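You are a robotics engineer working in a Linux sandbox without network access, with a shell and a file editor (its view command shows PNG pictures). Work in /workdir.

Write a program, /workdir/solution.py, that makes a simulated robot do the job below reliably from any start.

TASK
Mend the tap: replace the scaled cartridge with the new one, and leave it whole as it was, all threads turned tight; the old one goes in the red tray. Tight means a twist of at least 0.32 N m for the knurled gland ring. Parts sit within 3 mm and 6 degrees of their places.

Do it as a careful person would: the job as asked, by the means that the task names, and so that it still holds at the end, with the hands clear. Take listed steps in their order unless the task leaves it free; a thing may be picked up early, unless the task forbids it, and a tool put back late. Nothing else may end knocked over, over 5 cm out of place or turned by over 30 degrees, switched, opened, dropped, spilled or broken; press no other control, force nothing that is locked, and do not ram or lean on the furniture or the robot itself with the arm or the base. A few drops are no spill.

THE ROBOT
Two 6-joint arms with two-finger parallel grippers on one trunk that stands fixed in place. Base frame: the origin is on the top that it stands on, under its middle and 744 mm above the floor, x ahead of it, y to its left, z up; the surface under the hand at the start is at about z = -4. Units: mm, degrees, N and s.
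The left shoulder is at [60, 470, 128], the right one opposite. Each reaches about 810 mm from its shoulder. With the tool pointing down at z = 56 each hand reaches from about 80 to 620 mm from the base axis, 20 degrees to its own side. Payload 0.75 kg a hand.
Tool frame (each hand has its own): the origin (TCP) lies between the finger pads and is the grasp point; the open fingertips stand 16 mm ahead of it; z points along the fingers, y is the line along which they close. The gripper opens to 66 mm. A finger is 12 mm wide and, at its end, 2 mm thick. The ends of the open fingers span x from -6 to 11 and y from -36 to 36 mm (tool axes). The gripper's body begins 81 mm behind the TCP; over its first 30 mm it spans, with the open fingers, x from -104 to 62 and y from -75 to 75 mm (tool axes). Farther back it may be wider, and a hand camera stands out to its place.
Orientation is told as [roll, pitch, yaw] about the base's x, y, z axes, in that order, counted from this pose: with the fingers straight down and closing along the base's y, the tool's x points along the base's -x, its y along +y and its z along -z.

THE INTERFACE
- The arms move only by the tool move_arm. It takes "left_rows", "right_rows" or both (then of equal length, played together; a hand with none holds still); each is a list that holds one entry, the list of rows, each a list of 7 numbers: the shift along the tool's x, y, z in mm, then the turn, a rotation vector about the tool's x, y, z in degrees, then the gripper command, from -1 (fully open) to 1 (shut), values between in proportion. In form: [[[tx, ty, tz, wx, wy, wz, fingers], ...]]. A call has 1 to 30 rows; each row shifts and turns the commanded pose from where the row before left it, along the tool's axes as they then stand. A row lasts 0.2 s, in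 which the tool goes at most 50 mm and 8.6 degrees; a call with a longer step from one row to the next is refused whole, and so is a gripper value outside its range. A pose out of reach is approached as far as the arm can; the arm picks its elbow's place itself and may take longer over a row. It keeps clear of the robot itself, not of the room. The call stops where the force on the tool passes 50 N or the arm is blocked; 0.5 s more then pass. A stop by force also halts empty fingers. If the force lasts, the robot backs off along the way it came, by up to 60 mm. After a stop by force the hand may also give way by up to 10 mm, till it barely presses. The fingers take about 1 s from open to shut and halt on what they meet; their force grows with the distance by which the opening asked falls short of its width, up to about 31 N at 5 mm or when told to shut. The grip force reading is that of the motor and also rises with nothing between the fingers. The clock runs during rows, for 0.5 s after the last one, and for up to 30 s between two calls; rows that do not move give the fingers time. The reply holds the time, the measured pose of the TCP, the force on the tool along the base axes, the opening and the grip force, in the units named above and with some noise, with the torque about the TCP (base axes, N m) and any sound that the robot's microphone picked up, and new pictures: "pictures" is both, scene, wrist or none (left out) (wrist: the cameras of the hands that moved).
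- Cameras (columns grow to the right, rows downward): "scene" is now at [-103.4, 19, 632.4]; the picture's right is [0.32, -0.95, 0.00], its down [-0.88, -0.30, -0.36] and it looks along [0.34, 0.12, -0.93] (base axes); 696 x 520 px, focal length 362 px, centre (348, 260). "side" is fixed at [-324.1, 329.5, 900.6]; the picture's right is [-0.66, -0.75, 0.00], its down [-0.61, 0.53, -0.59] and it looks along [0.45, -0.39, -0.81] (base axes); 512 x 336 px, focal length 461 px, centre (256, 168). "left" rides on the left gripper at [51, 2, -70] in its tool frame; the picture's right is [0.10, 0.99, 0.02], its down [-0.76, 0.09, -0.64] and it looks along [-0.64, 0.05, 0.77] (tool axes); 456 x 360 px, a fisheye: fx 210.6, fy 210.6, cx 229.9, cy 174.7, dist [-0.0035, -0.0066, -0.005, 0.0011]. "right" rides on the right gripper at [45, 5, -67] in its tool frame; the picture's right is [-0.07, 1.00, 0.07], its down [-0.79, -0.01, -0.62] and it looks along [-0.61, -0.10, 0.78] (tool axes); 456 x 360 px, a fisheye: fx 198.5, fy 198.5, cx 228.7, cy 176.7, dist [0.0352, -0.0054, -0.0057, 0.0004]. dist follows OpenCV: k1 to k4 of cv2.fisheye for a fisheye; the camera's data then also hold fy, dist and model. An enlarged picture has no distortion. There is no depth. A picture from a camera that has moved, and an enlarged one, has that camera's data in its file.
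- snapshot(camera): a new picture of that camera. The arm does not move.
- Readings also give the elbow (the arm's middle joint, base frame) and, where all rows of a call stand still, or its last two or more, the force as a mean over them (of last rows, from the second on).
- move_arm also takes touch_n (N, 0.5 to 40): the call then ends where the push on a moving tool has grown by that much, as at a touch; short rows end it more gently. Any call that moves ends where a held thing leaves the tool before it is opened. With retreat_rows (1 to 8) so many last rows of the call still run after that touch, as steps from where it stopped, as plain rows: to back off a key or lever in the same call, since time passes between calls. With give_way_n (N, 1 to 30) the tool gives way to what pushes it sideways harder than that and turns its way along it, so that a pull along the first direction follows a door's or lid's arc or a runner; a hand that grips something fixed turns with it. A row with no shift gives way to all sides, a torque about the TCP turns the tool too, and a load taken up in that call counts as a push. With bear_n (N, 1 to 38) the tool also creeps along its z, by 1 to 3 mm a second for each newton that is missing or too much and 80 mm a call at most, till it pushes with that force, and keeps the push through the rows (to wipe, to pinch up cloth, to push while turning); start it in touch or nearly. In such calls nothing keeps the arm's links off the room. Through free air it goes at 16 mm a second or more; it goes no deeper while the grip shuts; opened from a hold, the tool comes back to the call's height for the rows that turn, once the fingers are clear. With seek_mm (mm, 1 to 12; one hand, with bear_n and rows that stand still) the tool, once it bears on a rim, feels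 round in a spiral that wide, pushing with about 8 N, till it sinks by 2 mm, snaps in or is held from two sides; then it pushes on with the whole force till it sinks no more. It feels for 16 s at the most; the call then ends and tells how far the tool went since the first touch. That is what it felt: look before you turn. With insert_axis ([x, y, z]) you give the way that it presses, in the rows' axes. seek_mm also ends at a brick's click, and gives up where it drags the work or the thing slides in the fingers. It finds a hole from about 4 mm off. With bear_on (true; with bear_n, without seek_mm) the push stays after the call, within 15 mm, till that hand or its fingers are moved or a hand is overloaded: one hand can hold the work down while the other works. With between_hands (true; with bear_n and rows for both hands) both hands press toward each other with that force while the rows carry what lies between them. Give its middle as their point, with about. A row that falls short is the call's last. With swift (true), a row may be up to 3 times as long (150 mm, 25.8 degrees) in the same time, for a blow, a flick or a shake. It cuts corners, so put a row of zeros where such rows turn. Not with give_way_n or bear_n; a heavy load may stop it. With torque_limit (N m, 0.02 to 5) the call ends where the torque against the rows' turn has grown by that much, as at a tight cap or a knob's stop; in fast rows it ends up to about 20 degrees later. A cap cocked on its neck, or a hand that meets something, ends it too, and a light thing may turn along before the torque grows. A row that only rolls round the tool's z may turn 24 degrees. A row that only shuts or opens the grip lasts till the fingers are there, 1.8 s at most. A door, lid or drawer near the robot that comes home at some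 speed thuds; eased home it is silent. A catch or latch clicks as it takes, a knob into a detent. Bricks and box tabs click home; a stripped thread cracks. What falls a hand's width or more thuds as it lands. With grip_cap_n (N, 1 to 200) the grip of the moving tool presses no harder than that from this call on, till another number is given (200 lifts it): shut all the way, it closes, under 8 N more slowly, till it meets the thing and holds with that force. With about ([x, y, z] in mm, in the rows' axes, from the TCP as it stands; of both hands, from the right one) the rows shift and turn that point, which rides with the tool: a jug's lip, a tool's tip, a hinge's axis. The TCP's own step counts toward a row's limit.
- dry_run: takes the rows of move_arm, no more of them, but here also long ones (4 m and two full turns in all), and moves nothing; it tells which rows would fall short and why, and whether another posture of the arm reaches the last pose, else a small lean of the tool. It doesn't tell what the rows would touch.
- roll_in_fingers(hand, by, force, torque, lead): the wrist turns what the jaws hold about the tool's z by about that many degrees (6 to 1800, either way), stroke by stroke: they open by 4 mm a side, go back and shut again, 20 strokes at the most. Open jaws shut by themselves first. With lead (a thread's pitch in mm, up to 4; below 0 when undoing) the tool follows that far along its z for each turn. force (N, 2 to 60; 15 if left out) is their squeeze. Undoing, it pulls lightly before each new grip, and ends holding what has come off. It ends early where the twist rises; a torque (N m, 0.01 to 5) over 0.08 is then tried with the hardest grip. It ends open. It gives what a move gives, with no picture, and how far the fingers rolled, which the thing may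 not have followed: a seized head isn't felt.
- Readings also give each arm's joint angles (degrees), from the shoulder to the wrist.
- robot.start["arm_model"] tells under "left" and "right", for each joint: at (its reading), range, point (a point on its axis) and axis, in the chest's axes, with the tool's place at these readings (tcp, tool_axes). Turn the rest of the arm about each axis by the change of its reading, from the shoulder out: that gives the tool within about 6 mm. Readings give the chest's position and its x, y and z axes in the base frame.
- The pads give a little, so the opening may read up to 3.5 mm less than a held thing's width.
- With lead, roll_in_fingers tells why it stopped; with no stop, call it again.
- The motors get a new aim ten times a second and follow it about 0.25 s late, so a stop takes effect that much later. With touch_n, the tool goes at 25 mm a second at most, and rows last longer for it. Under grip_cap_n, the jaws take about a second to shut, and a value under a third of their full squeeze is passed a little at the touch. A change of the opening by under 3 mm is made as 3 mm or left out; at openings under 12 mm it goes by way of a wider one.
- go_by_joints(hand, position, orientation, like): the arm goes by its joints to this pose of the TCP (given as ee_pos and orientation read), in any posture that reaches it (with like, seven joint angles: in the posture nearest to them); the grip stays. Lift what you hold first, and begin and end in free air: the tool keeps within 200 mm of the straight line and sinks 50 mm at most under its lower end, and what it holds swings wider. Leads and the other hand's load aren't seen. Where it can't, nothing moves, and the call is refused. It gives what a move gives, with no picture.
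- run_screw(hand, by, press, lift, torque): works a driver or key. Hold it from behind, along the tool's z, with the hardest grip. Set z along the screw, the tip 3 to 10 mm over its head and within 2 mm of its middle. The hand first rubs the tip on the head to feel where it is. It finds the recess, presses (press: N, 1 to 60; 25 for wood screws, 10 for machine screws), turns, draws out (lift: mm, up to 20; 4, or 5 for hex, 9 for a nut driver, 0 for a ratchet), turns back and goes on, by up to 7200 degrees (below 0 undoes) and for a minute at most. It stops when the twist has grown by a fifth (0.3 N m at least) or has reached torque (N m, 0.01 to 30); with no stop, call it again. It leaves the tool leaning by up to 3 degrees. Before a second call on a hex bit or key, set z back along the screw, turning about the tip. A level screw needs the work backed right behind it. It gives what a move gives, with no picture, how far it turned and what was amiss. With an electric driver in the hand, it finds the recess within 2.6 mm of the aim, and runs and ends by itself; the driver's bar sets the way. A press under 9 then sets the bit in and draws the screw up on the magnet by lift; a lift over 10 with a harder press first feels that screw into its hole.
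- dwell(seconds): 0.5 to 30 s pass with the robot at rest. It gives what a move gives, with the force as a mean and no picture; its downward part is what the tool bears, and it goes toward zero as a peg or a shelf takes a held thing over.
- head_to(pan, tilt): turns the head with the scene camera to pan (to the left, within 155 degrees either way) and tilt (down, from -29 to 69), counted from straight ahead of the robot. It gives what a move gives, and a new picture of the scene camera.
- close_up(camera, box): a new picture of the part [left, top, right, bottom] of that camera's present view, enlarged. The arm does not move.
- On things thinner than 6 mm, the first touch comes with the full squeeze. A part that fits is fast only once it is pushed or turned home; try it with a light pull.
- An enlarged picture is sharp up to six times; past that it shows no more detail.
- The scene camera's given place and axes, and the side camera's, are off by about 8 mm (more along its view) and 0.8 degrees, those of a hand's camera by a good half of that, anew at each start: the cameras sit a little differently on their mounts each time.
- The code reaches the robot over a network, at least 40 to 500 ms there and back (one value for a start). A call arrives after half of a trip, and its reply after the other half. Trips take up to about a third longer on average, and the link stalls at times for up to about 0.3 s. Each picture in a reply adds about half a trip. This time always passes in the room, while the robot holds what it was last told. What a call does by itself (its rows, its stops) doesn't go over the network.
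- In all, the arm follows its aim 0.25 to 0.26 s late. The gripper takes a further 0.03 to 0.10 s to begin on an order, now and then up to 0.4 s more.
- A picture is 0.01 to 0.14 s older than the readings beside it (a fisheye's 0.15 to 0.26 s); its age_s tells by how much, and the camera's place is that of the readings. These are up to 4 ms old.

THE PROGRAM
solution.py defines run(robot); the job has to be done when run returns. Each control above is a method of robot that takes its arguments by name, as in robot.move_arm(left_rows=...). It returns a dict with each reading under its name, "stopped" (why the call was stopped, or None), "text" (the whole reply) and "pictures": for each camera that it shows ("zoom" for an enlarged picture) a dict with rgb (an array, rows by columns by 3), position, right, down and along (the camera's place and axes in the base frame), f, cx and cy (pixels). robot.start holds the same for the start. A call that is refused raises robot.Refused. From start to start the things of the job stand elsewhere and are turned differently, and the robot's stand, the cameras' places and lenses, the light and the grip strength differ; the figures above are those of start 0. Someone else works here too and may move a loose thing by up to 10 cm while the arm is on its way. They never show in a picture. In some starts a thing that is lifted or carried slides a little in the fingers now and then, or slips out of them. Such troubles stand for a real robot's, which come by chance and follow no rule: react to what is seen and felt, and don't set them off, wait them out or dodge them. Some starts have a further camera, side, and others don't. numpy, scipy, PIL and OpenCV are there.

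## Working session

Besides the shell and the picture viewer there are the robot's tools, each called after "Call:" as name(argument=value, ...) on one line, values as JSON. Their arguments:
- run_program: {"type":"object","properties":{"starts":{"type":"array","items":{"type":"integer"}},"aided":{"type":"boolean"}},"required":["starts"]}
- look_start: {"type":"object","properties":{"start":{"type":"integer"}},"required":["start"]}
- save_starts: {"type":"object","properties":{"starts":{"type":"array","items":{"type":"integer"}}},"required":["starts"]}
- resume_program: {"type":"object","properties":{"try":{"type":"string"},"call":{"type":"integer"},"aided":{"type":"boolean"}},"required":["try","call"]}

Start 0 reads:
clock: 0.0
left_ee_pos: [287.0, 45.7, 280.8]
left_orientation: [0.8, 0.4, 0.0]
left_force: [-0.4, 0.8, -0.7]
left_ft_torque: [-0.04, -0.02, 0.02]
left_gripper_width: 66.1
left_grasp_force: 0.1
left_joint angles: [61.8, 34.2, 0.0, 28.5, 0.0, 118.3, 61.7]
left_elbow: [163.1, 278.0, 343.1]
right_ee_pos: [285.7, -209.7, 281.5]
right_orientation: [-0.6, 0.4, 0.2]
right_force: [-0.1, -0.9, -0.1]
right_ft_torque: [-0.01, 0.05, -0.02]
right_gripper_width: 66.1
right_grasp_force: 0.0
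right_joint angles: [49.1, -1.5, 0.0, 81.6, 0.0, 100.7, 48.9]
right_elbow: [93.9, -430.8, 429.0]
chest position: [-0.0, 0.0, 127.8]
chest axes: [[1.0, 0.0001, 0.0], [-0.0001, 1.0, 0.0], [0.0, 0.0, 1.0]]
head pan, tilt: [18.6, 68.8]
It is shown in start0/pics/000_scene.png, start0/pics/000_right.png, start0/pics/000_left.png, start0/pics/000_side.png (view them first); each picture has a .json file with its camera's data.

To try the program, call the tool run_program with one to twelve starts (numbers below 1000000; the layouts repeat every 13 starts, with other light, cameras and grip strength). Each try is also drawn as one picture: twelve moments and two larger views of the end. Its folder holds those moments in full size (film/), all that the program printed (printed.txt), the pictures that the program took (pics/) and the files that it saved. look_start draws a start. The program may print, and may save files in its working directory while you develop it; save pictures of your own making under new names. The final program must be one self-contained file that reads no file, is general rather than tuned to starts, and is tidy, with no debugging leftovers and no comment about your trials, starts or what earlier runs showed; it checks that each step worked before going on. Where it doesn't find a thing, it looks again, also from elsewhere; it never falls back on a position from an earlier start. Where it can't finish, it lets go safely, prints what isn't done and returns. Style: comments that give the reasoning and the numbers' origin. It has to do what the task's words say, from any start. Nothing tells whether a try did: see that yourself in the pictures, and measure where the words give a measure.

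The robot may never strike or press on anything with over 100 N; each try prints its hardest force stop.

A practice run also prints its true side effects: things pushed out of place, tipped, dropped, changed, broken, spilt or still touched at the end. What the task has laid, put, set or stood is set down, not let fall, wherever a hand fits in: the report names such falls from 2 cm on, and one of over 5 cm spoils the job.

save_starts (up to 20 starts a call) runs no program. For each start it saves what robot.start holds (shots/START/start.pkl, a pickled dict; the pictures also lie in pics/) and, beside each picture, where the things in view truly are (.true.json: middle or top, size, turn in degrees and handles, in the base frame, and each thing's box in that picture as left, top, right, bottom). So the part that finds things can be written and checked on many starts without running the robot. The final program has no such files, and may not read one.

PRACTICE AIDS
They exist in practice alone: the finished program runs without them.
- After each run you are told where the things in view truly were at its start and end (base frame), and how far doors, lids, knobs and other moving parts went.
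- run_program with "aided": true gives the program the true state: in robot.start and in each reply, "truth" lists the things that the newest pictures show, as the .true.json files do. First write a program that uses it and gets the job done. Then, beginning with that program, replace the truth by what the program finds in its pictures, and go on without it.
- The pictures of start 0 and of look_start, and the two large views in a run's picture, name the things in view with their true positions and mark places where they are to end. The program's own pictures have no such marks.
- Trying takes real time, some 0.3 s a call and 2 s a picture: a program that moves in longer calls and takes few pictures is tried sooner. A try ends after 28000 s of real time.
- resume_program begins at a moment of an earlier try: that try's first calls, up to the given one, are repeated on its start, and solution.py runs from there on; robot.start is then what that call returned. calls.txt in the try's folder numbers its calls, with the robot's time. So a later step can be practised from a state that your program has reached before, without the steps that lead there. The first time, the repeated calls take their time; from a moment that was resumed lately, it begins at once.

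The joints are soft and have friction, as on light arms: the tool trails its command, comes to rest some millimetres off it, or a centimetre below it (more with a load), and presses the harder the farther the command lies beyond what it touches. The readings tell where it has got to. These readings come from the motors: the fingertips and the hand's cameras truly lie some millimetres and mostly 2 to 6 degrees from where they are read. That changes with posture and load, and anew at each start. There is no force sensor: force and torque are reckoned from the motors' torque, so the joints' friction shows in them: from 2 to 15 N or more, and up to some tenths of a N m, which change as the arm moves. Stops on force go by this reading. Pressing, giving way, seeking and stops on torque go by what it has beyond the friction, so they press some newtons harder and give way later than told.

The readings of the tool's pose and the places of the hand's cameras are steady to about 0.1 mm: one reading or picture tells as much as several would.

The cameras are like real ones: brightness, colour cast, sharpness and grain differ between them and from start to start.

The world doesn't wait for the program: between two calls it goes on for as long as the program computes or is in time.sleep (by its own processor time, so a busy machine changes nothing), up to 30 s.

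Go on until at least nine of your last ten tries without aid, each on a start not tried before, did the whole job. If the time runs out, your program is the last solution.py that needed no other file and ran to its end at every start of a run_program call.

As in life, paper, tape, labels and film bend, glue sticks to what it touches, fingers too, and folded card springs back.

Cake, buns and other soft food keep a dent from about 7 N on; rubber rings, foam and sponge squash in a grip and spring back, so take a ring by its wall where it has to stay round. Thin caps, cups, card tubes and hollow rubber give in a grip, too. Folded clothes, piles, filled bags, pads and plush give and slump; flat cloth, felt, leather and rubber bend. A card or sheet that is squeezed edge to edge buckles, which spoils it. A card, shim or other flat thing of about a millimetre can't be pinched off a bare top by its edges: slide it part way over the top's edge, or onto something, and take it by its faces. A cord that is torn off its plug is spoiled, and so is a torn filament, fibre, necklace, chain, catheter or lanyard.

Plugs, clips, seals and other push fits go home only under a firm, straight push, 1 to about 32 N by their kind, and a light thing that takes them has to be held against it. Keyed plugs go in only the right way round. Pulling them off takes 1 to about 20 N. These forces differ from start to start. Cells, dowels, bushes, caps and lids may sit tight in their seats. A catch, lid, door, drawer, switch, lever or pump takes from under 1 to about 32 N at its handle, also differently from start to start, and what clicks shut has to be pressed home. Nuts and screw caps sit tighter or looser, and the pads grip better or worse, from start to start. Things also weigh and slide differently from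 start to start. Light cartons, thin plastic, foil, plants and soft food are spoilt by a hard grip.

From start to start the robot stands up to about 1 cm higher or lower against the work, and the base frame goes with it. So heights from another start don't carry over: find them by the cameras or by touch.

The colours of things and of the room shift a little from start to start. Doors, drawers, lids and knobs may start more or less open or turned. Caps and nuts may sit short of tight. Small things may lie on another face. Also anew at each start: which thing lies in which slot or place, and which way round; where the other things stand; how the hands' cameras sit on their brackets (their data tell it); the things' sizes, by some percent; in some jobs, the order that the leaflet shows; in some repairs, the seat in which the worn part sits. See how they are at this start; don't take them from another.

```bash
cd /workdir; ls -laR . | head -50; for f in start0/pics/*.json; do echo $f; cat $f; echo; done; nproc; python3 -V
```

```text
.:
total 16
drwxr-xr-x  4 agent agent 4096 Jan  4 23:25 .
drwxr-xr-x 22 root  root  4096 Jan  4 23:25 ..
drwxr-xr-x  2 agent agent 4096 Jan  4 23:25 pics
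drwxr-xr-x  3 agent agent 4096 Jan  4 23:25 start0

./pics:
total 8
drwxr-xr-x 2 agent agent 4096 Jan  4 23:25 .
drwxr-xr-x 4 agent agent 4096 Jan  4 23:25 ..

./start0:
total 12
drwxr-xr-x 3 agent agent 4096 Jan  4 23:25 .
drwxr-xr-x 4 agent agent 4096 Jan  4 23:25 ..
drwxr-xr-x 2 agent agent 4096 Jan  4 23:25 pics

./start0/pics:
total 1220
drwxr-xr-x 2 agent agent   4096 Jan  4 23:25 .
drwxr-xr-x 3 agent agent   4096 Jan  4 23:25 ..
-rw-r--r-- 1 agent agent    270 Jan  1  1970 000_left.json
-rw-r--r-- 1 agent agent 233370 Jan  1  1970 000_left.png
-rw-r--r-- 1 agent agent    275 Jan  1  1970 000_right.json
-rw-r--r-- 1 agent agent 218473 Jan  1  1970 000_right.png
-rw-r--r-- 1 agent agent    193 Jan  1  1970 000_scene.json
-rw-r--r-- 1 agent agent 508600 Jan  1  1970 000_scene.png
-rw-r--r-- 1 agent agent    197 Jan  1  1970 000_side.json
-rw-r--r-- 1 agent agent 255236 Jan  1  1970 000_side.png
start0/pics/000_left.json
{"position": [236.9, 46.0, 352.2], "right": [-0.0996, 0.995, -0.009], "down": [0.7653, 0.0824, 0.6383], "along": [0.6359, 0.0567, -0.7697], "f": 210.6, "cx": 229.9, "cy": 174.7, "fy": 210.6, "dist": [-0.0035, -0.0066, -0.005, 0.0011], "model": "fisheye", "age_s": 0.217}
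start0/pics/000_right.json
{"position": [240.5, -203.0, 348.1], "right": [0.0682, 0.9947, -0.0771], "down": [0.7914, -0.0068, 0.6113], "along": [0.6074, -0.1027, -0.7877], "f": 198.5, "cx": 228.7, "cy": 176.7, "fy": 198.5, "dist": [0.0352, -0.0054, -0.0057, 0.0004], "model": "fisheye", "age_s": 0.212}
start0/pics/000_scene.json
{"position": [-103.4, 19.0, 632.4], "right": [0.3184, -0.948, 0.0], "down": [-0.8835, -0.2968, -0.3624], "along": [0.3435, 0.1154, -0.932], "f": 361.7, "cx": 348.0, "cy": 260.0, "age_s": 0.024}
start0/pics/000_side.json
{"position": [-324.1, 329.5, 900.6], "right": [-0.6572, -0.7537, 0.0], "down": [-0.6071, 0.5294, -0.5926], "along": [0.4466, -0.3895, -0.8055], "f": 460.7, "cx": 256.0, "cy": 168.0, "age_s": 0.033}
2
Python 3.13.15
```

View /workdir/start0/pics/000_scene.png

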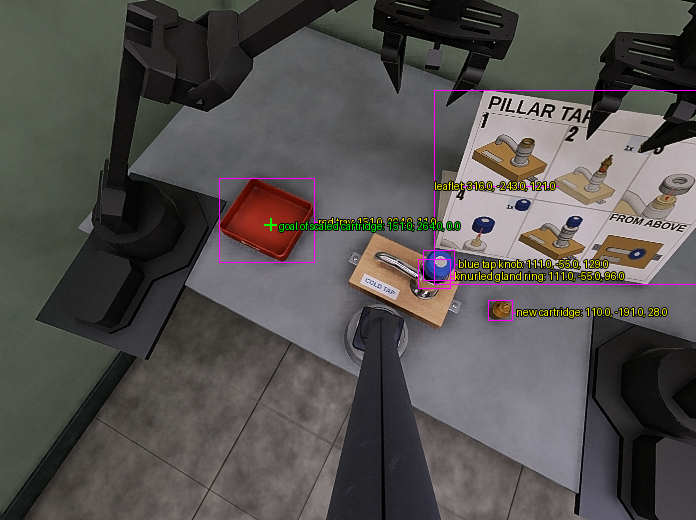

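View /workdir/start0/pics/000_right.png

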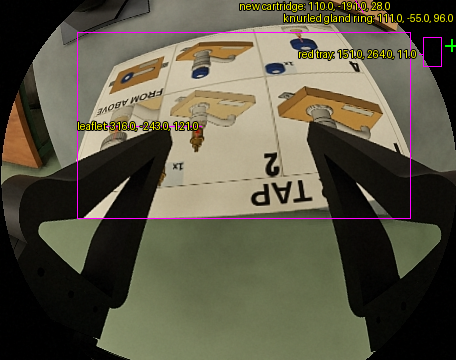

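View /workdir/start0/pics/000_left.png

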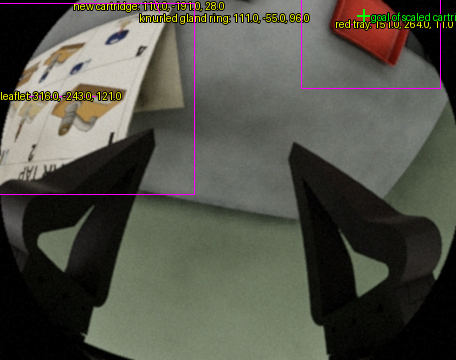

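View /workdir/start0/pics/000_side.png

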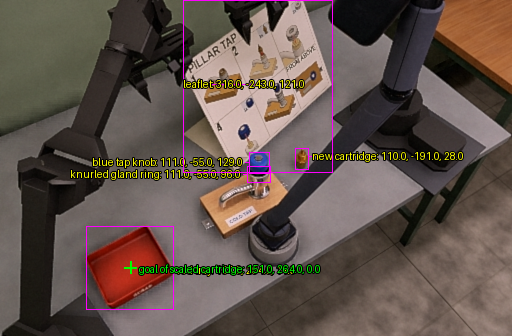

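Call:
save_starts(starts=[0,1,2,3,4,5,6,7,8,9,10,11,12])

```text
shots/0: start.pkl, pics/000_scene.true.json, pics/000_right.true.json, pics/000_left.true.json, pics/000_side.true.json
shots/1: start.pkl, pics/000_scene.true.json, pics/000_right.true.json, pics/000_left.true.json, pics/000_side.true.json
shots/2: start.pkl, pics/000_scene.true.json, pics/000_right.true.json, pics/000_left.true.json, pics/000_side.true.json
shots/3: start.pkl, pics/000_scene.true.json, pics/000_right.true.json, pics/000_left.true.json, pics/000_side.true.json
shots/4: start.pkl, pics/000_scene.true.json, pics/000_right.true.json, pics/000_left.true.json, pics/000_side.true.json
shots/5: start.pkl, pics/000_scene.true.json, pics/000_right.true.json, pics/000_left.true.json, pics/000_side.true.json
shots/6: start.pkl, pics/000_scene.true.json, pics/000_right.true.json, pics/000_left.true.json, pics/000_side.true.json
shots/7: start.pkl, pics/000_scene.true.json, pics/000_right.true.json, pics/000_left.true.json, pics/000_side.true.json
shots/8: start.pkl, pics/000_scene.true.json, pics/000_right.true.json, pics/000_left.true.json, pics/000_side.true.json
shots/9: start.pkl, pics/000_scene.true.json, pics/000_right.true.json, pics/000_left.true.json, pics/000_side.true.json
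shots/10: start.pkl, pics/000_scene.true.json, pics/000_right.true.json, pics/000_left.true.json, pics/000_side.true.json
shots/11: start.pkl, pics/000_scene.true.json, pics/000_right.true.json, pics/000_left.true.json, pics/000_side.true.json
shots/12: start.pkl, pics/000_scene.true.json, pics/000_right.true.json, pics/000_left.true.json, pics/000_side.true.json
```

```bash
cd /workdir; ls shots/0 shots/0/pics; cat shots/0/pics/000_scene.true.json; echo; python3 -c "
import pickle
d=pickle.load(open('shots/0/start.pkl','rb'))
for k,v in d.items():
    if k=='pictures':
        for c,p in v.items(): print(c,{a:(b if a!='rgb' else b.shape) for a,b in p.items()})
    else: print(k,repr(v))
"
python3 -c "
import json
for i in range(13):
    d=json.load(open(f'shots/{i}/pics/000_scene.true.json'))
    print(i)
    for t in (d if isinstance(d,list) else d['things']): print('  ',t)
"
```

```text
shots/0:
pics
start.pkl

shots/0/pics:
000_left.json
000_left.png
000_left.true.json
000_right.json
000_right.png
000_right.true.json
000_scene.json
000_scene.png
000_scene.true.json
000_side.json
000_side.png
000_side.true.json
{"time_s": 0.0, "things": [{"name": "new cartridge", "centre": [110.0, -191.0, 28.0], "size": [32.0, 32.0, 65.0], "yaw": -107.0, "tilt": 0, "foot_top_z": [-4.0, 61.0], "box": [488, 300, 512, 320]}, {"name": "knurled gland ring", "centre": [111.0, -55.0, 96.0], "size": [47.0, 47.0, 17.0], "yaw": -99.0, "tilt": 0, "foot_top_z": [88.0, 105.0], "box": [418, 259, 450, 288]}, {"name": "blue tap knob", "centre": [111.0, -55.0, 129.0], "size": [41.0, 41.0, 26.0], "yaw": -99.0, "tilt": 0, "foot_top_z": [116.0, 142.0], "box": [423, 250, 454, 280]}, {"name": "red tray", "top": [151.0, 264.0, 0.0], "size": [128.0, 110.0], "yaw": -98.0}, {"name": "leaflet", "centre": [316.0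, -243.0, 121.0], "size": [396.0, 182.0, 250.0], "yaw": -82.0, "tilt": 0, "foot_top_z": [-4.0, 246.0], "box": [434, 90, 696, 284]}, {"name": "red tray", "centre": [151.0, 264.0, 11.0], "size": [141.0, 125.0, 30.0], "yaw": -98.0, "tilt": 0, "foot_top_z": [-4.0, 26.0], "box": [219, 178, 314, 262]}]}
stopped None
text 'clock: 0.0\nleft_ee_pos: [287.0, 45.7, 280.8]\nleft_orientation: [0.8, 0.4, 0.0]\nleft_force: [-0.4, 0.8, -0.7]\nleft_ft_torque: [-0.04, -0.02, 0.02]\nleft_gripper_width: 66.1\nleft_grasp_force: 0.1\nleft_joint angles: [61.8, 34.2, 0.0, 28.5, 0.0, 118.3, 61.7]\nleft_elbow: [163.1, 278.0, 343.1]\nright_ee_pos: [285.7, -209.7, 281.5]\nright_orientation: [-0.6, 0.4, 0.2]\nright_force: [-0.1, -0.9, -0.1]\nright_ft_torque: [-0.01, 0.05, -0.02]\nright_gripper_width: 66.1\nright_grasp_force: 0.0\nright_joint angles: [49.1, -1.5, 0.0, 81.6, 0.0, 100.7, 48.9]\nright_elbow: [93.9, -430.8, 429.0]\nchest position: [-0.0, 0.0, 127.8]\nchest axes: [[1.0, 0.0001, 0.0], [-0.0001, 1.0, 0.0], [0.0, 0.0, 1.0]]\nhead pan, tilt: [18.6, 68.8]'
clock 0.0
left_ee_pos [287.0, 45.7, 280.8]
left_orientation [0.8, 0.4, 0.0]
left_force [-0.4, 0.8, -0.7]
left_ft_torque [-0.04, -0.02, 0.02]
left_gripper_width 66.1
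left_grasp_force 0.1
left_joint angles [61.8, 34.2, 0.0, 28.5, 0.0, 118.3, 61.7]
left_elbow [163.1, 278.0, 343.1]
right_ee_pos [285.7, -209.7, 281.5]
right_orientation [-0.6, 0.4, 0.2]
right_force [-0.1, -0.9, -0.1]
right_ft_torque [-0.01, 0.05, -0.02]
right_gripper_width 66.1
right_grasp_force 0.0
right_joint angles [49.1, -1.5, 0.0, 81.6, 0.0, 100.7, 48.9]
right_elbow [93.9, -430.8, 429.0]
chest position [-0.0, 0.0, 127.8]
chest axes [[1.0, 0.0001, 0.0], [-0.0001, 1.0, 0.0], [0.0, 0.0, 1.0]]
head pan, tilt [18.6, 68.8]
scene {'position': array([-103.4,   19. ,  632.4]), 'right': array([ 0.3184, -0.948 ,  0.    ]), 'down': array([-0.8835, -0.2968, -0.3624]), 'along': array([ 0.3435,  0.1154, -0.932 ]), 'f': 361.7, 'cx': 348.0, 'cy': 260.0, 'age_s': 0.024, 'rgb': (520, 696, 3)}
right {'position': array([ 240.5, -203. ,  348.1]), 'right': array([ 0.0682,  0.9947, -0.0771]), 'down': array([ 0.7914, -0.0068,  0.6113]), 'along': array([ 0.6074, -0.1027, -0.7877]), 'f': 198.5, 'cx': 228.7, 'cy': 176.7, 'fy': 198.5, 'dist': array([ 0.0352, -0.0054, -0.0057,  0.0004]), 'model': 'fisheye', 'age_s': 0.212, 'rgb': (360, 456, 3)}
left {'position': array([236.9,  46. , 352.2]), 'right': array([-0.0996,  0.995 , -0.009 ]), 'down': array([0.7653, 0.0824, 0.6383]), 'along': array([ 0.6359,  0.0567, -0.7697]), 'f': 210.6, 'cx': 229.9, 'cy': 174.7, 'fy': 210.6, 'dist': array([-0.0035, -0.0066, -0.005 ,  0.0011]), 'model': 'fisheye', 'age_s': 0.217, 'rgb': (360, 456, 3)}
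side {'position': array([-324.1,  329.5,  900.6]), 'right': array([-0.6572, -0.7537,  0.    ]), 'down': array([-0.6071,  0.5294, -0.5926]), 'along': array([ 0.4466, -0.3895, -0.8055]), 'f': 460.7, 'cx': 256.0, 'cy': 168.0, 'age_s': 0.033, 'rgb': (336, 512, 3)}
arm_model {'left': {'at': [61.83, 34.19, 0.01, 28.47, 0.02, 118.27, 61.75], 'range': [[-175.0, 175.0], [-104.0, 70.0], [0.0, 0.0], [2.0, 178.0], [-175.0, 175.0], [-105.0, 126.0], [-175.0, 175.0]], 'point': [[60.0, 470.0, -48.0], [60.0, 470.0, 0.0], [60.0, 470.0, 0.0], [162.8, 278.0, 214.7], [246.7, 121.3, 306.6], [288.6, 43.0, 352.5], [287.8, 44.5, 247.8]], 'axis': [[0.0, 0.0, -1.0], [0.8816, 0.472, 0.0], [0.0, 0.0, 0.0], [0.8816, 0.472, 0.0], [-0.4193, 0.7831, -0.4593], [0.8816, 0.4719, -0.0003], [0.0079, -0.0141, 0.9999]], 'slides': [False, False, False, False, False, False, False], 'tcp': [287.1, 45.8, 152.8], 'tool_axes': [[-1.0, 0.0008, 0.0071], [0.0009, 0.9999, 0.0141], [-0.0071, 0.0141, -0.9999]]}, 'right': {'at': [49.1, -1.51, 0.0, 81.56, -0.04, 100.71, 48.89], 'range': [[-175.0, 175.0], [-104.0, 70.0], [0.0, 0.0], [2.0, 178.0], [-175.0, 175.0], [-105.0, 126.0], [-175.0, 175.0]], 'point': [[60.0, -470.0, -48.0], [60.0, -470.0, 0.0], [60.0, -470.0, 0.0], [93.8, -431.0, 301.5], [222.8, -282.1, 336.0], [287.3, -207.6, 353.3], [286.4, -208.7, 248.6]], 'axis': [[0.0, 0.0, 1.0], [-0.7558, 0.6548, 0.0], [0.0, 0.0, 0.0], [-0.7558, 0.6548, 0.0], [0.6449, 0.7445, 0.1727], [-0.7558, 0.6548, -0.0006], [-0.0083, -0.0106, -0.9999]], 'slides': [False, False, False, False, False, False, False], 'tcp': [285.7, -209.7, 153.6], 'tool_axes': [[-1.0, -0.0027, 0.0075], [-0.0028, 0.9999, -0.0106], [-0.0075, -0.0106, -0.9999]]}}
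0
   {'name': 'new cartridge', 'centre': [110.0, -191.0, 28.0], 'size': [32.0, 32.0, 65.0], 'yaw': -107.0, 'tilt': 0, 'foot_top_z': [-4.0, 61.0], 'box': [488, 300, 512, 320]}
   {'name': 'knurled gland ring', 'centre': [111.0, -55.0, 96.0], 'size': [47.0, 47.0, 17.0], 'yaw': -99.0, 'tilt': 0, 'foot_top_z': [88.0, 105.0], 'box': [418, 259, 450, 288]}
   {'name': 'blue tap knob', 'centre': [111.0, -55.0, 129.0], 'size': [41.0, 41.0, 26.0], 'yaw': -99.0, 'tilt': 0, 'foot_top_z': [116.0, 142.0], 'box': [423, 250, 454, 280]}
   {'name': 'red tray', 'top': [151.0, 264.0, 0.0], 'size': [128.0, 110.0], 'yaw': -98.0}
   {'name': 'leaflet', 'centre': [316.0, -243.0, 121.0], 'size': [396.0, 182.0, 250.0], 'yaw': -82.0, 'tilt': 0, 'foot_top_z': [-4.0, 246.0], 'box': [434, 90, 696, 284]}
   {'name': 'red tray', 'centre': [151.0, 264.0, 11.0], 'size': [141.0, 125.0, 30.0], 'yaw': -98.0, 'tilt': 0, 'foot_top_z': [-4.0, 26.0], 'box': [219, 178, 314, 262]}
1
   {'name': 'new cartridge', 'centre': [67.0, -342.0, 23.0], 'size': [31.0, 31.0, 63.0], 'yaw': -125.0, 'tilt': 0, 'foot_top_z': [-8.0, 55.0], 'box': [446, 268, 461, 284]}
   {'name': 'knurled gland ring', 'centre': [107.0, -121.0, 89.0], 'size': [46.0, 46.0, 16.0], 'yaw': -99.0, 'tilt': 0, 'foot_top_z': [81.0, 97.0], 'box': [352, 269, 374, 286]}
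   {'name': 'blue tap knob', 'centre': [107.0, -121.0, 121.0], 'size': [40.0, 40.0, 25.0], 'yaw': -99.0, 'tilt': 0, 'foot_top_z': [109.0, 133.0], 'box': [354, 258, 374, 280]}
   {'name': 'red tray', 'top': [142.0, 188.0, -4.0], 'size': [130.0, 99.0], 'yaw': -80.0}
   {'name': 'leaflet', 'centre': [336.0, -167.0, 132.0], 'size': [442.0, 203.0, 279.0], 'yaw': -92.0, 'tilt': 0, 'foot_top_z': [-8.0, 271.0], 'box': [232, 89, 446, 261]}
2
   {'name': 'new cartridge', 'centre': [158.0, -313.0, 22.0], 'size': [31.0, 31.0, 63.0], 'yaw': -94.0, 'tilt': 0, 'foot_top_z': [-10.0, 53.0], 'box': [495, 294, 515, 310]}
   {'name': 'knurled gland ring', 'centre': [137.0, -90.0, 88.0], 'size': [46.0, 46.0, 16.0], 'yaw': 109.0, 'tilt': 0, 'foot_top_z': [80.0, 96.0], 'box': [398, 279, 423, 301]}
   {'name': 'blue tap knob', 'centre': [137.0, -90.0, 119.0], 'size': [40.0, 40.0, 25.0], 'yaw': -81.0, 'tilt': 0, 'foot_top_z': [107.0, 132.0], 'box': [402, 271, 425, 294]}
   {'name': 'red tray', 'top': [48.0, 228.0, -6.0], 'size': [142.0, 110.0], 'yaw': -111.0}
   {'name': 'leaflet', 'centre': [358.0, -244.0, 125.0], 'size': [427.0, 196.0, 270.0], 'yaw': -69.0, 'tilt': 0, 'foot_top_z': [-10.0, 260.0], 'box': [373, 111, 585, 279]}
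3
   {'name': 'new cartridge', 'centre': [49.0, -226.0, 31.0], 'size': [31.0, 31.0, 63.0], 'yaw': -108.0, 'tilt': 0, 'foot_top_z': [0.0, 63.0], 'box': [473, 367, 492, 382]}
   {'name': 'knurled gland ring', 'centre': [119.0, -40.0, 99.0], 'size': [46.0, 46.0, 16.0], 'yaw': -63.0, 'tilt': 0, 'foot_top_z': [91.0, 107.0], 'box': [401, 298, 423, 319]}
   {'name': 'blue tap knob', 'centre': [119.0, -40.0, 130.0], 'size': [40.0, 40.0, 25.0], 'yaw': -97.0, 'tilt': 0, 'foot_top_z': [117.0, 142.0], 'box': [404, 292, 426, 314]}
   {'name': 'red tray', 'top': [81.0, 187.0, 4.0], 'size': [132.0, 109.0], 'yaw': -81.0}
   {'name': 'leaflet', 'centre': [324.0, -73.0, 126.0], 'size': [401.0, 184.0, 253.0], 'yaw': -104.0, 'tilt': 0, 'foot_top_z': [0.0, 253.0], 'box': [356, 149, 581, 321]}
   {'name': 'red tray', 'centre': [81.0, 187.0, 15.0], 'size': [146.0, 123.0, 31.0], 'yaw': -81.0, 'tilt': 0, 'foot_top_z': [0.0, 31.0], 'box': [279, 276, 346, 333]}
4
   {'name': 'new cartridge', 'centre': [5.0, -339.0, 23.0], 'size': [31.0, 31.0, 64.0], 'yaw': -99.0, 'tilt': 0, 'foot_top_z': [-10.0, 55.0], 'box': [507, 281, 531, 299]}
   {'name': 'knurled gland ring', 'centre': [114.0, -108.0, 90.0], 'size': [47.0, 47.0, 17.0], 'yaw': -91.0, 'tilt': 0, 'foot_top_z': [82.0, 98.0], 'box': [373, 232, 401, 256]}
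   {'name': 'blue tap knob', 'centre': [114.0, -108.0, 122.0], 'size': [41.0, 41.0, 25.0], 'yaw': -91.0, 'tilt': 0, 'foot_top_z': [110.0, 135.0], 'box': [375, 220, 402, 248]}
   {'name': 'red tray', 'top': [110.0, 204.0, -5.0], 'size': [147.0, 113.0], 'yaw': -86.0}
   {'name': 'leaflet', 'centre': [342.0, -169.0, 121.0], 'size': [414.0, 190.0, 262.0], 'yaw': -84.0, 'tilt': 0, 'foot_top_z': [-10.0, 252.0], 'box': [261, 6, 510, 222]}
5
   {'name': 'new cartridge', 'centre': [36.0, -243.0, 24.0], 'size': [31.0, 31.0, 63.0], 'yaw': -102.0, 'tilt': 0, 'foot_top_z': [-8.0, 56.0], 'box': [471, 343, 490, 359]}
   {'name': 'knurled gland ring', 'centre': [121.0, -21.0, 90.0], 'size': [46.0, 46.0, 16.0], 'yaw': -5.0, 'tilt': 0, 'foot_top_z': [82.0, 99.0], 'box': [368, 277, 392, 296]}
   {'name': 'blue tap knob', 'centre': [121.0, -21.0, 122.0], 'size': [40.0, 40.0, 25.0], 'yaw': -99.0, 'tilt': 0, 'foot_top_z': [109.0, 134.0], 'box': [371, 266, 393, 290]}
   {'name': 'scaled cartridge', 'centre': [121.0, -21.0, 93.0], 'size': [31.0, 31.0, 63.0], 'yaw': -99.0, 'tilt': 0, 'foot_top_z': [61.0, 124.0]}
   {'name': 'red tray', 'top': [176.0, 265.0, -4.0], 'size': [130.0, 99.0], 'yaw': -109.0}
   {'name': 'leaflet', 'centre': [328.0, -225.0, 120.0], 'size': [405.0, 186.0, 256.0], 'yaw': -85.0, 'tilt': 0, 'foot_top_z': [-8.0, 248.0], 'box': [385, 134, 624, 272]}
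   {'name': 'red tray', 'centre': [176.0, 265.0, 7.0], 'size': [143.0, 112.0, 30.0], 'yaw': -109.0, 'tilt': 0, 'foot_top_z': [-8.0, 22.0], 'box': [222, 227, 297, 291]}
6
   {'name': 'new cartridge', 'centre': [140.0, -357.0, 21.0], 'size': [30.0, 30.0, 62.0], 'yaw': -61.0, 'tilt': 0, 'foot_top_z': [-10.0, 53.0], 'box': [437, 212, 451, 229]}
   {'name': 'knurled gland ring', 'centre': [116.0, -125.0, 87.0], 'size': [45.0, 45.0, 16.0], 'yaw': -90.0, 'tilt': 0, 'foot_top_z': [79.0, 95.0], 'box': [348, 240, 370, 256]}
   {'name': 'blue tap knob', 'centre': [116.0, -125.0, 118.0], 'size': [40.0, 40.0, 25.0], 'yaw': -90.0, 'tilt': 0, 'foot_top_z': [106.0, 130.0], 'box': [349, 228, 369, 250]}
   {'name': 'red tray', 'top': [92.0, 191.0, -5.0], 'size': [129.0, 105.0], 'yaw': -84.0}
   {'name': 'leaflet', 'centre': [369.0, -219.0, 133.0], 'size': [453.0, 208.0, 286.0], 'yaw': -107.0, 'tilt': 0, 'foot_top_z': [-10.0, 277.0], 'box': [242, 41, 486, 202]}
7
   {'name': 'new cartridge', 'centre': [145.0, -345.0, 28.0], 'size': [32.0, 32.0, 65.0], 'yaw': -105.0, 'tilt': 0, 'foot_top_z': [-4.0, 61.0], 'box': [472, 225, 491, 244]}
   {'name': 'knurled gland ring', 'centre': [130.0, -104.0, 96.0], 'size': [47.0, 47.0, 17.0], 'yaw': -88.0, 'tilt': 0, 'foot_top_z': [88.0, 105.0], 'box': [366, 234, 392, 254]}
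   {'name': 'blue tap knob', 'centre': [130.0, -104.0, 129.0], 'size': [41.0, 41.0, 26.0], 'yaw': -88.0, 'tilt': 0, 'foot_top_z': [117.0, 142.0], 'box': [369, 221, 393, 246]}
   {'name': 'red tray', 'top': [188.0, 110.0, -1.0], 'size': [133.0, 114.0], 'yaw': -100.0}
   {'name': 'leaflet', 'centre': [363.0, -194.0, 123.0], 'size': [403.0, 185.0, 254.0], 'yaw': -70.0, 'tilt': 0, 'foot_top_z': [-4.0, 250.0], 'box': [295, 24, 487, 232]}
8
   {'name': 'new cartridge', 'centre': [141.0, -292.0, 24.0], 'size': [30.0, 30.0, 61.0], 'yaw': -99.0, 'tilt': 0, 'foot_top_z': [-7.0, 55.0], 'box': [503, 248, 526, 268]}
   {'name': 'knurled gland ring', 'centre': [119.0, -126.0, 89.0], 'size': [45.0, 45.0, 16.0], 'yaw': 15.0, 'tilt': 0, 'foot_top_z': [81.0, 96.0], 'box': [417, 242, 447, 267]}
   {'name': 'blue tap knob', 'centre': [119.0, -126.0, 119.0], 'size': [39.0, 39.0, 24.0], 'yaw': -90.0, 'tilt': 0, 'foot_top_z': [107.0, 131.0], 'box': [422, 231, 450, 260]}
   {'name': 'scaled cartridge', 'centre': [119.0, -126.0, 91.0], 'size': [30.0, 30.0, 61.0], 'yaw': -90.0, 'tilt': 0, 'foot_top_z': [60.0, 122.0]}
   {'name': 'red tray', 'top': [80.0, 201.0, -3.0], 'size': [143.0, 98.0], 'yaw': -50.0}
   {'name': 'leaflet', 'centre': [379.0, -125.0, 123.0], 'size': [412.0, 189.0, 260.0], 'yaw': -105.0, 'tilt': 0, 'foot_top_z': [-7.0, 253.0], 'box': [307, 0, 593, 217]}
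9
   {'name': 'new cartridge', 'centre': [63.0, -52.0, 26.0], 'size': [30.0, 30.0, 62.0], 'yaw': -111.0, 'tilt': 0, 'foot_top_z': [-5.0, 57.0], 'box': [445, 349, 463, 366]}
   {'name': 'knurled gland ring', 'centre': [93.0, 119.0, 92.0], 'size': [45.0, 45.0, 16.0], 'yaw': -154.0, 'tilt': 0, 'foot_top_z': [84.0, 100.0], 'box': [386, 266, 412, 289]}
   {'name': 'blue tap knob', 'centre': [93.0, 119.0, 122.0], 'size': [39.0, 39.0, 24.0], 'yaw': -105.0, 'tilt': 0, 'foot_top_z': [109.0, 134.0], 'box': [389, 258, 413, 282]}
   {'name': 'red tray', 'top': [248.0, 371.0, -1.0], 'size': [135.0, 105.0], 'yaw': -137.0}
   {'name': 'red tray', 'centre': [248.0, 371.0, 11.0], 'size': [149.0, 119.0, 32.0], 'yaw': -137.0, 'tilt': 0, 'foot_top_z': [-5.0, 27.0], 'box': [329, 151, 380, 208]}
10
   {'name': 'new cartridge', 'centre': [98.0, -253.0, 26.0], 'size': [30.0, 30.0, 62.0], 'yaw': -66.0, 'tilt': 0, 'foot_top_z': [-5.0, 57.0], 'box': [465, 322, 481, 336]}
   {'name': 'knurled gland ring', 'centre': [139.0, -104.0, 92.0], 'size': [45.0, 45.0, 16.0], 'yaw': -123.0, 'tilt': 0, 'foot_top_z': [84.0, 100.0], 'box': [406, 285, 427, 305]}
   {'name': 'blue tap knob', 'centre': [139.0, -104.0, 122.0], 'size': [39.0, 39.0, 24.0], 'yaw': -86.0, 'tilt': 0, 'foot_top_z': [110.0, 134.0], 'box': [410, 279, 430, 299]}
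   {'name': 'red tray', 'top': [125.0, 226.0, -1.0], 'size': [132.0, 111.0], 'yaw': -115.0}
   {'name': 'leaflet', 'centre': [437.0, -69.0, 131.0], 'size': [431.0, 198.0, 272.0], 'yaw': -69.0, 'tilt': 0, 'foot_top_z': [-5.0, 267.0], 'box': [320, 109, 498, 255]}
11
   {'name': 'new cartridge', 'centre': [177.0, -262.0, 30.0], 'size': [31.0, 31.0, 65.0], 'yaw': -100.0, 'tilt': 0, 'foot_top_z': [-2.0, 63.0], 'box': [460, 248, 477, 264]}
   {'name': 'knurled gland ring', 'centre': [139.0, -121.0, 100.0], 'size': [47.0, 47.0, 17.0], 'yaw': -27.0, 'tilt': 0, 'foot_top_z': [91.0, 108.0], 'box': [407, 244, 431, 264]}
   {'name': 'blue tap knob', 'centre': [139.0, -121.0, 131.0], 'size': [41.0, 41.0, 26.0], 'yaw': -88.0, 'tilt': 0, 'foot_top_z': [118.0, 144.0], 'box': [411, 235, 434, 257]}
   {'name': 'red tray', 'top': [58.0, 172.0, 2.0], 'size': [130.0, 110.0], 'yaw': -86.0}
   {'name': 'leaflet', 'centre': [359.0, -267.0, 131.0], 'size': [420.0, 193.0, 265.0], 'yaw': -89.0, 'tilt': 0, 'foot_top_z': [-2.0, 263.0], 'box': [387, 93, 620, 235]}
12
   {'name': 'new cartridge', 'centre': [127.0, -345.0, 32.0], 'size': [31.0, 31.0, 65.0], 'yaw': -115.0, 'tilt': 0, 'foot_top_z': [-1.0, 64.0], 'box': [492, 255, 513, 272]}
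   {'name': 'knurled gland ring', 'centre': [128.0, -122.0, 100.0], 'size': [47.0, 47.0, 17.0], 'yaw': -2.0, 'tilt': 0, 'foot_top_z': [92.0, 108.0], 'box': [392, 240, 418, 263]}
   {'name': 'blue tap knob', 'centre': [128.0, -122.0, 132.0], 'size': [41.0, 41.0, 26.0], 'yaw': -93.0, 'tilt': 0, 'foot_top_z': [119.0, 145.0], 'box': [396, 231, 421, 256]}
   {'name': 'red tray', 'top': [128.0, 156.0, 3.0], 'size': [139.0, 111.0], 'yaw': -61.0}
   {'name': 'leaflet', 'centre': [401.0, -256.0, 136.0], 'size': [432.0, 198.0, 273.0], 'yaw': -109.0, 'tilt': 0, 'foot_top_z': [-1.0, 272.0], 'box': [350, 19, 612, 223]}
```

```bash
cd /workdir; mkdir -p tmp; cat > mont.py <<'E'
import sys
from PIL import Image, ImageDraw
def mont(files,out,cols=3,scale=1.0,labels=None):
    ims=[Image.open(f).convert('RGB') if isinstance(f,str) else Image.fromarray(f) for f in files]
    w=int(max(i.width for i in ims)*scale);h=int(max(i.height for i in ims)*scale)
    rows=(len(ims)+cols-1)//cols
    M=Image.new('RGB',(w*cols,h*rows))
    d=ImageDraw.Draw(M)
    for k,i in enumerate(ims):
        i=i.resize((int(i.width*scale),int(i.height*scale)),Image.LANCZOS)
        M.paste(i,(k%cols*w,k//cols*h))
        lab=labels[k] if labels else (files[k] if isinstance(files[k],str) else str(k))
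        d.text((k%cols*w+3,k//cols*h+3),str(lab)[-50:],fill=(255,255,0))
    M.save(out)
if __name__=='__main__':
    mont(sys.argv[4:],sys.argv[1],int(sys.argv[2]),float(sys.argv[3]))
E
python3 mont.py tmp/a.png 3 0.9 shots/{1,2,3,4,5,6}/pics/000_scene.png;python3 mont.py tmp/b.png 3 0.9 shots/{7,8,9,10,11,12}/pics/000_scene.png
python3 -c "
import pickle
for i in range(13):
    d=pickle.load(open(f'shots/{i}/start.pkl','rb'))
    p=d['pictures']['scene']
    print(i,d['left_ee_pos'],d['left_orientation'],d['right_ee_pos'],d['right_orientation'],d['head pan, tilt'],p['position'],p['f'],p['rgb'].shape,list(d['pictures']),d['chest position'],d['pictures']['right']['f'])
"
```

```text
0 [287.0, 45.7, 280.8] [0.8, 0.4, 0.0] [285.7, -209.7, 281.5] [-0.6, 0.4, 0.2] [18.6, 68.8] [-103.4   19.   632.4] 361.7 (520, 696, 3) ['scene', 'right', 'left', 'side'] [-0.0, 0.0, 127.8] 198.5
1 [300.3, 469.9, 325.3] [0.1, 0.5, 0.1] [274.5, -316.7, 361.7] [-0.4, 0.3, -0.1] [-17.2, 64.1] [-96.6 -19.6 637.6] 272.8 (520, 696, 3) ['scene', 'right', 'left', 'side'] [0.1, 0.1, 127.8] 206.9
2 [299.8, 470.1, 325.9] [0.1, 0.4, 0.1] [274.3, -316.5, 333.9] [-0.3, 0.3, 0.0] [5.5, 62.9] [-92.3   6.5 638.9] 289.3 (520, 696, 3) ['scene', 'right', 'left', 'side'] [-0.1, 0.0, 127.9] 220.8
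3 [285.0, 56.2, 281.8] [0.6, 0.3, 0.0] [291.8, -201.4, 321.0] [-0.6, 0.5, 0.1] [20.2, 61.7] [-94.6  24.1 640.3] 261.7 (520, 696, 3) ['scene', 'right', 'left', 'side'] [-0.1, 0.1, 127.9] 205.0
4 [396.6, 469.0, 295.4] [0.1, 0.6, 0.0] [320.3, -347.0, 299.9] [-0.1, 0.5, 0.1] [-10.0, 68.8] [-101.2  -10.3  632.4] 349.6 (520, 696, 3) ['scene', 'right', 'left', 'side'] [-0.1, -0.1, 128.0] 229.2
5 [327.9, 134.5, 274.5] [0.5, 0.4, 0.0] [318.7, -153.8, 273.8] [-0.5, 0.6, 0.1] [9.0, 63.9] [-94.1  10.5 637.8] 295.9 (520, 696, 3) ['scene', 'right', 'left', 'side'] [0.0, 0.0, 128.1] 207.7
6 [300.4, 470.1, 325.9] [-0.1, 0.4, -0.1] [281.0, -310.9, 360.7] [-0.4, 0.2, -0.1] [-19.1, 68.8] [-103.6  -19.5  632.4] 287.7 (520, 696, 3) ['scene', 'right', 'left', 'side'] [-0.0, 0.0, 128.0] 208.3
7 [299.8, 470.4, 325.4] [-0.1, 0.5, 0.0] [274.2, -316.9, 351.8] [-0.4, 0.4, 0.0] [-9.1, 68.8] [-101.1   -9.4  632.4] 308.1 (520, 696, 3) ['scene', 'right', 'left', 'side'] [0.1, -0.0, 127.9] 208.8
8 [396.7, 471.0, 298.2] [-0.1, 0.5, 0.0] [325.4, -370.7, 301.0] [-0.3, 0.3, 0.0] [1.0, 68.8] [-100.3    1.1  632.4] 352.9 (520, 696, 3) ['scene', 'right', 'left', 'side'] [0.0, 0.0, 127.9] 219.1
9 [365.7, 421.0, 275.2] [0.0, 0.5, 0.0] [300.0, -470.0, 325.7] [0.0, 0.4, 0.2] [42.6, 67.2] [-114.4   42.   634. ] 312.4 (520, 696, 3) ['scene', 'right', 'left', 'side'] [-0.1, 0.1, 128.2] 202.8
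10 [396.7, 470.5, 299.4] [-0.1, 0.6, -0.1] [355.3, -423.1, 303.9] [-0.1, 0.7, 0.1] [8.6, 61.0] [-90.3  10.5 641.2] 265.3 (520, 696, 3) ['scene', 'right', 'left', 'side'] [-0.1, 0.0, 127.9] 219.3
11 [397.1, 470.5, 303.3] [-0.1, 0.5, 0.0] [333.0, -423.7, 308.3] [-0.2, 0.5, 0.1] [6.9, 68.8] [-100.7    7.1  632.4] 261.7 (520, 696, 3) ['scene', 'right', 'left', 'side'] [-0.1, 0.0, 128.1] 214.6
12 [396.5, 469.6, 302.9] [0.1, 0.6, 0.1] [331.1, -384.7, 307.5] [-0.2, 0.4, 0.0] [-1.2, 68.8] [-100.3   -1.3  632.4] 305.6 (520, 696, 3) ['scene', 'right', 'left', 'side'] [-0.0, -0.1, 128.2] 206.4
```

View /workdir/tmp/a.png

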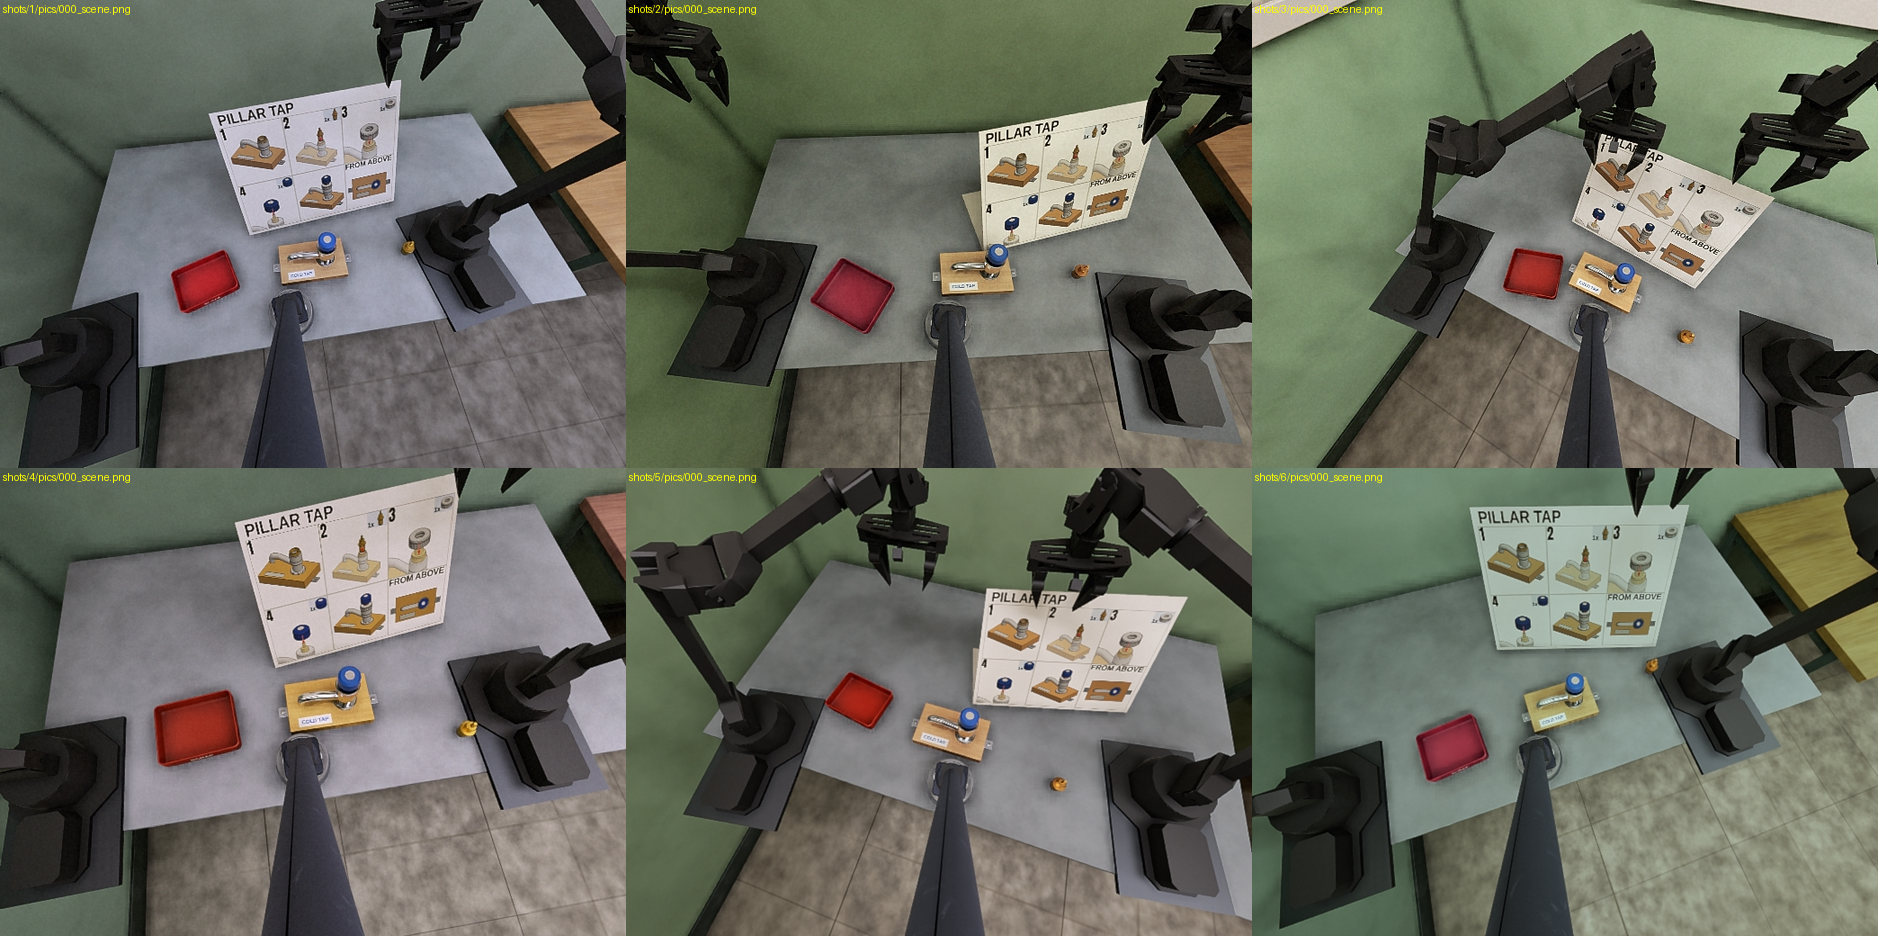

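View /workdir/tmp/b.png

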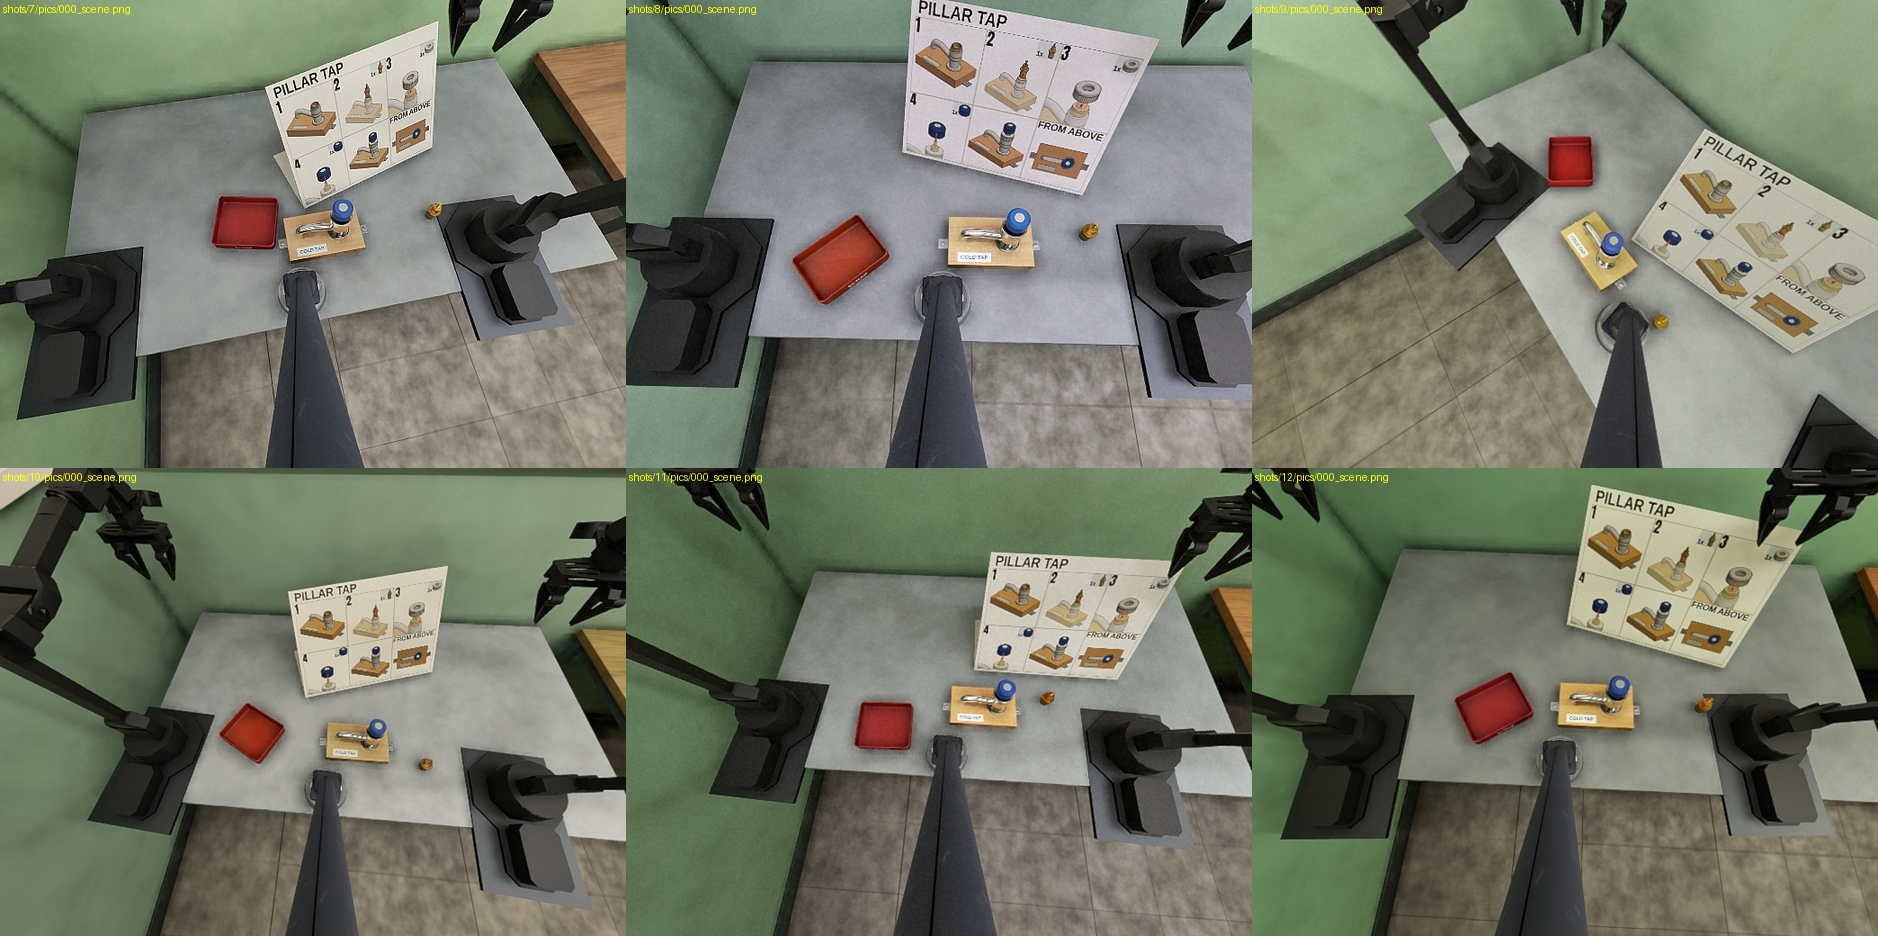

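```bash
cd /workdir; cat > solution.py <<'E'
import numpy as np
def run(robot):
    print([m for m in dir(robot) if not m.startswith('_')])
    for box in ([305,0,595,218],[310,20,410,110],[385,25,490,130],[470,40,590,150],[305,95,400,190],[370,110,470,200],[440,130,545,215],[395,220,475,290],[490,235,540,280],[175,230,300,345]):
        r=robot.close_up(camera='scene',box=box)
        p=r['pictures']['zoom']
        print({a:(b if a!='rgb' else b.shape) for a,b in p.items()})
    print(r['text'])
E
```

```text
(no output)
```

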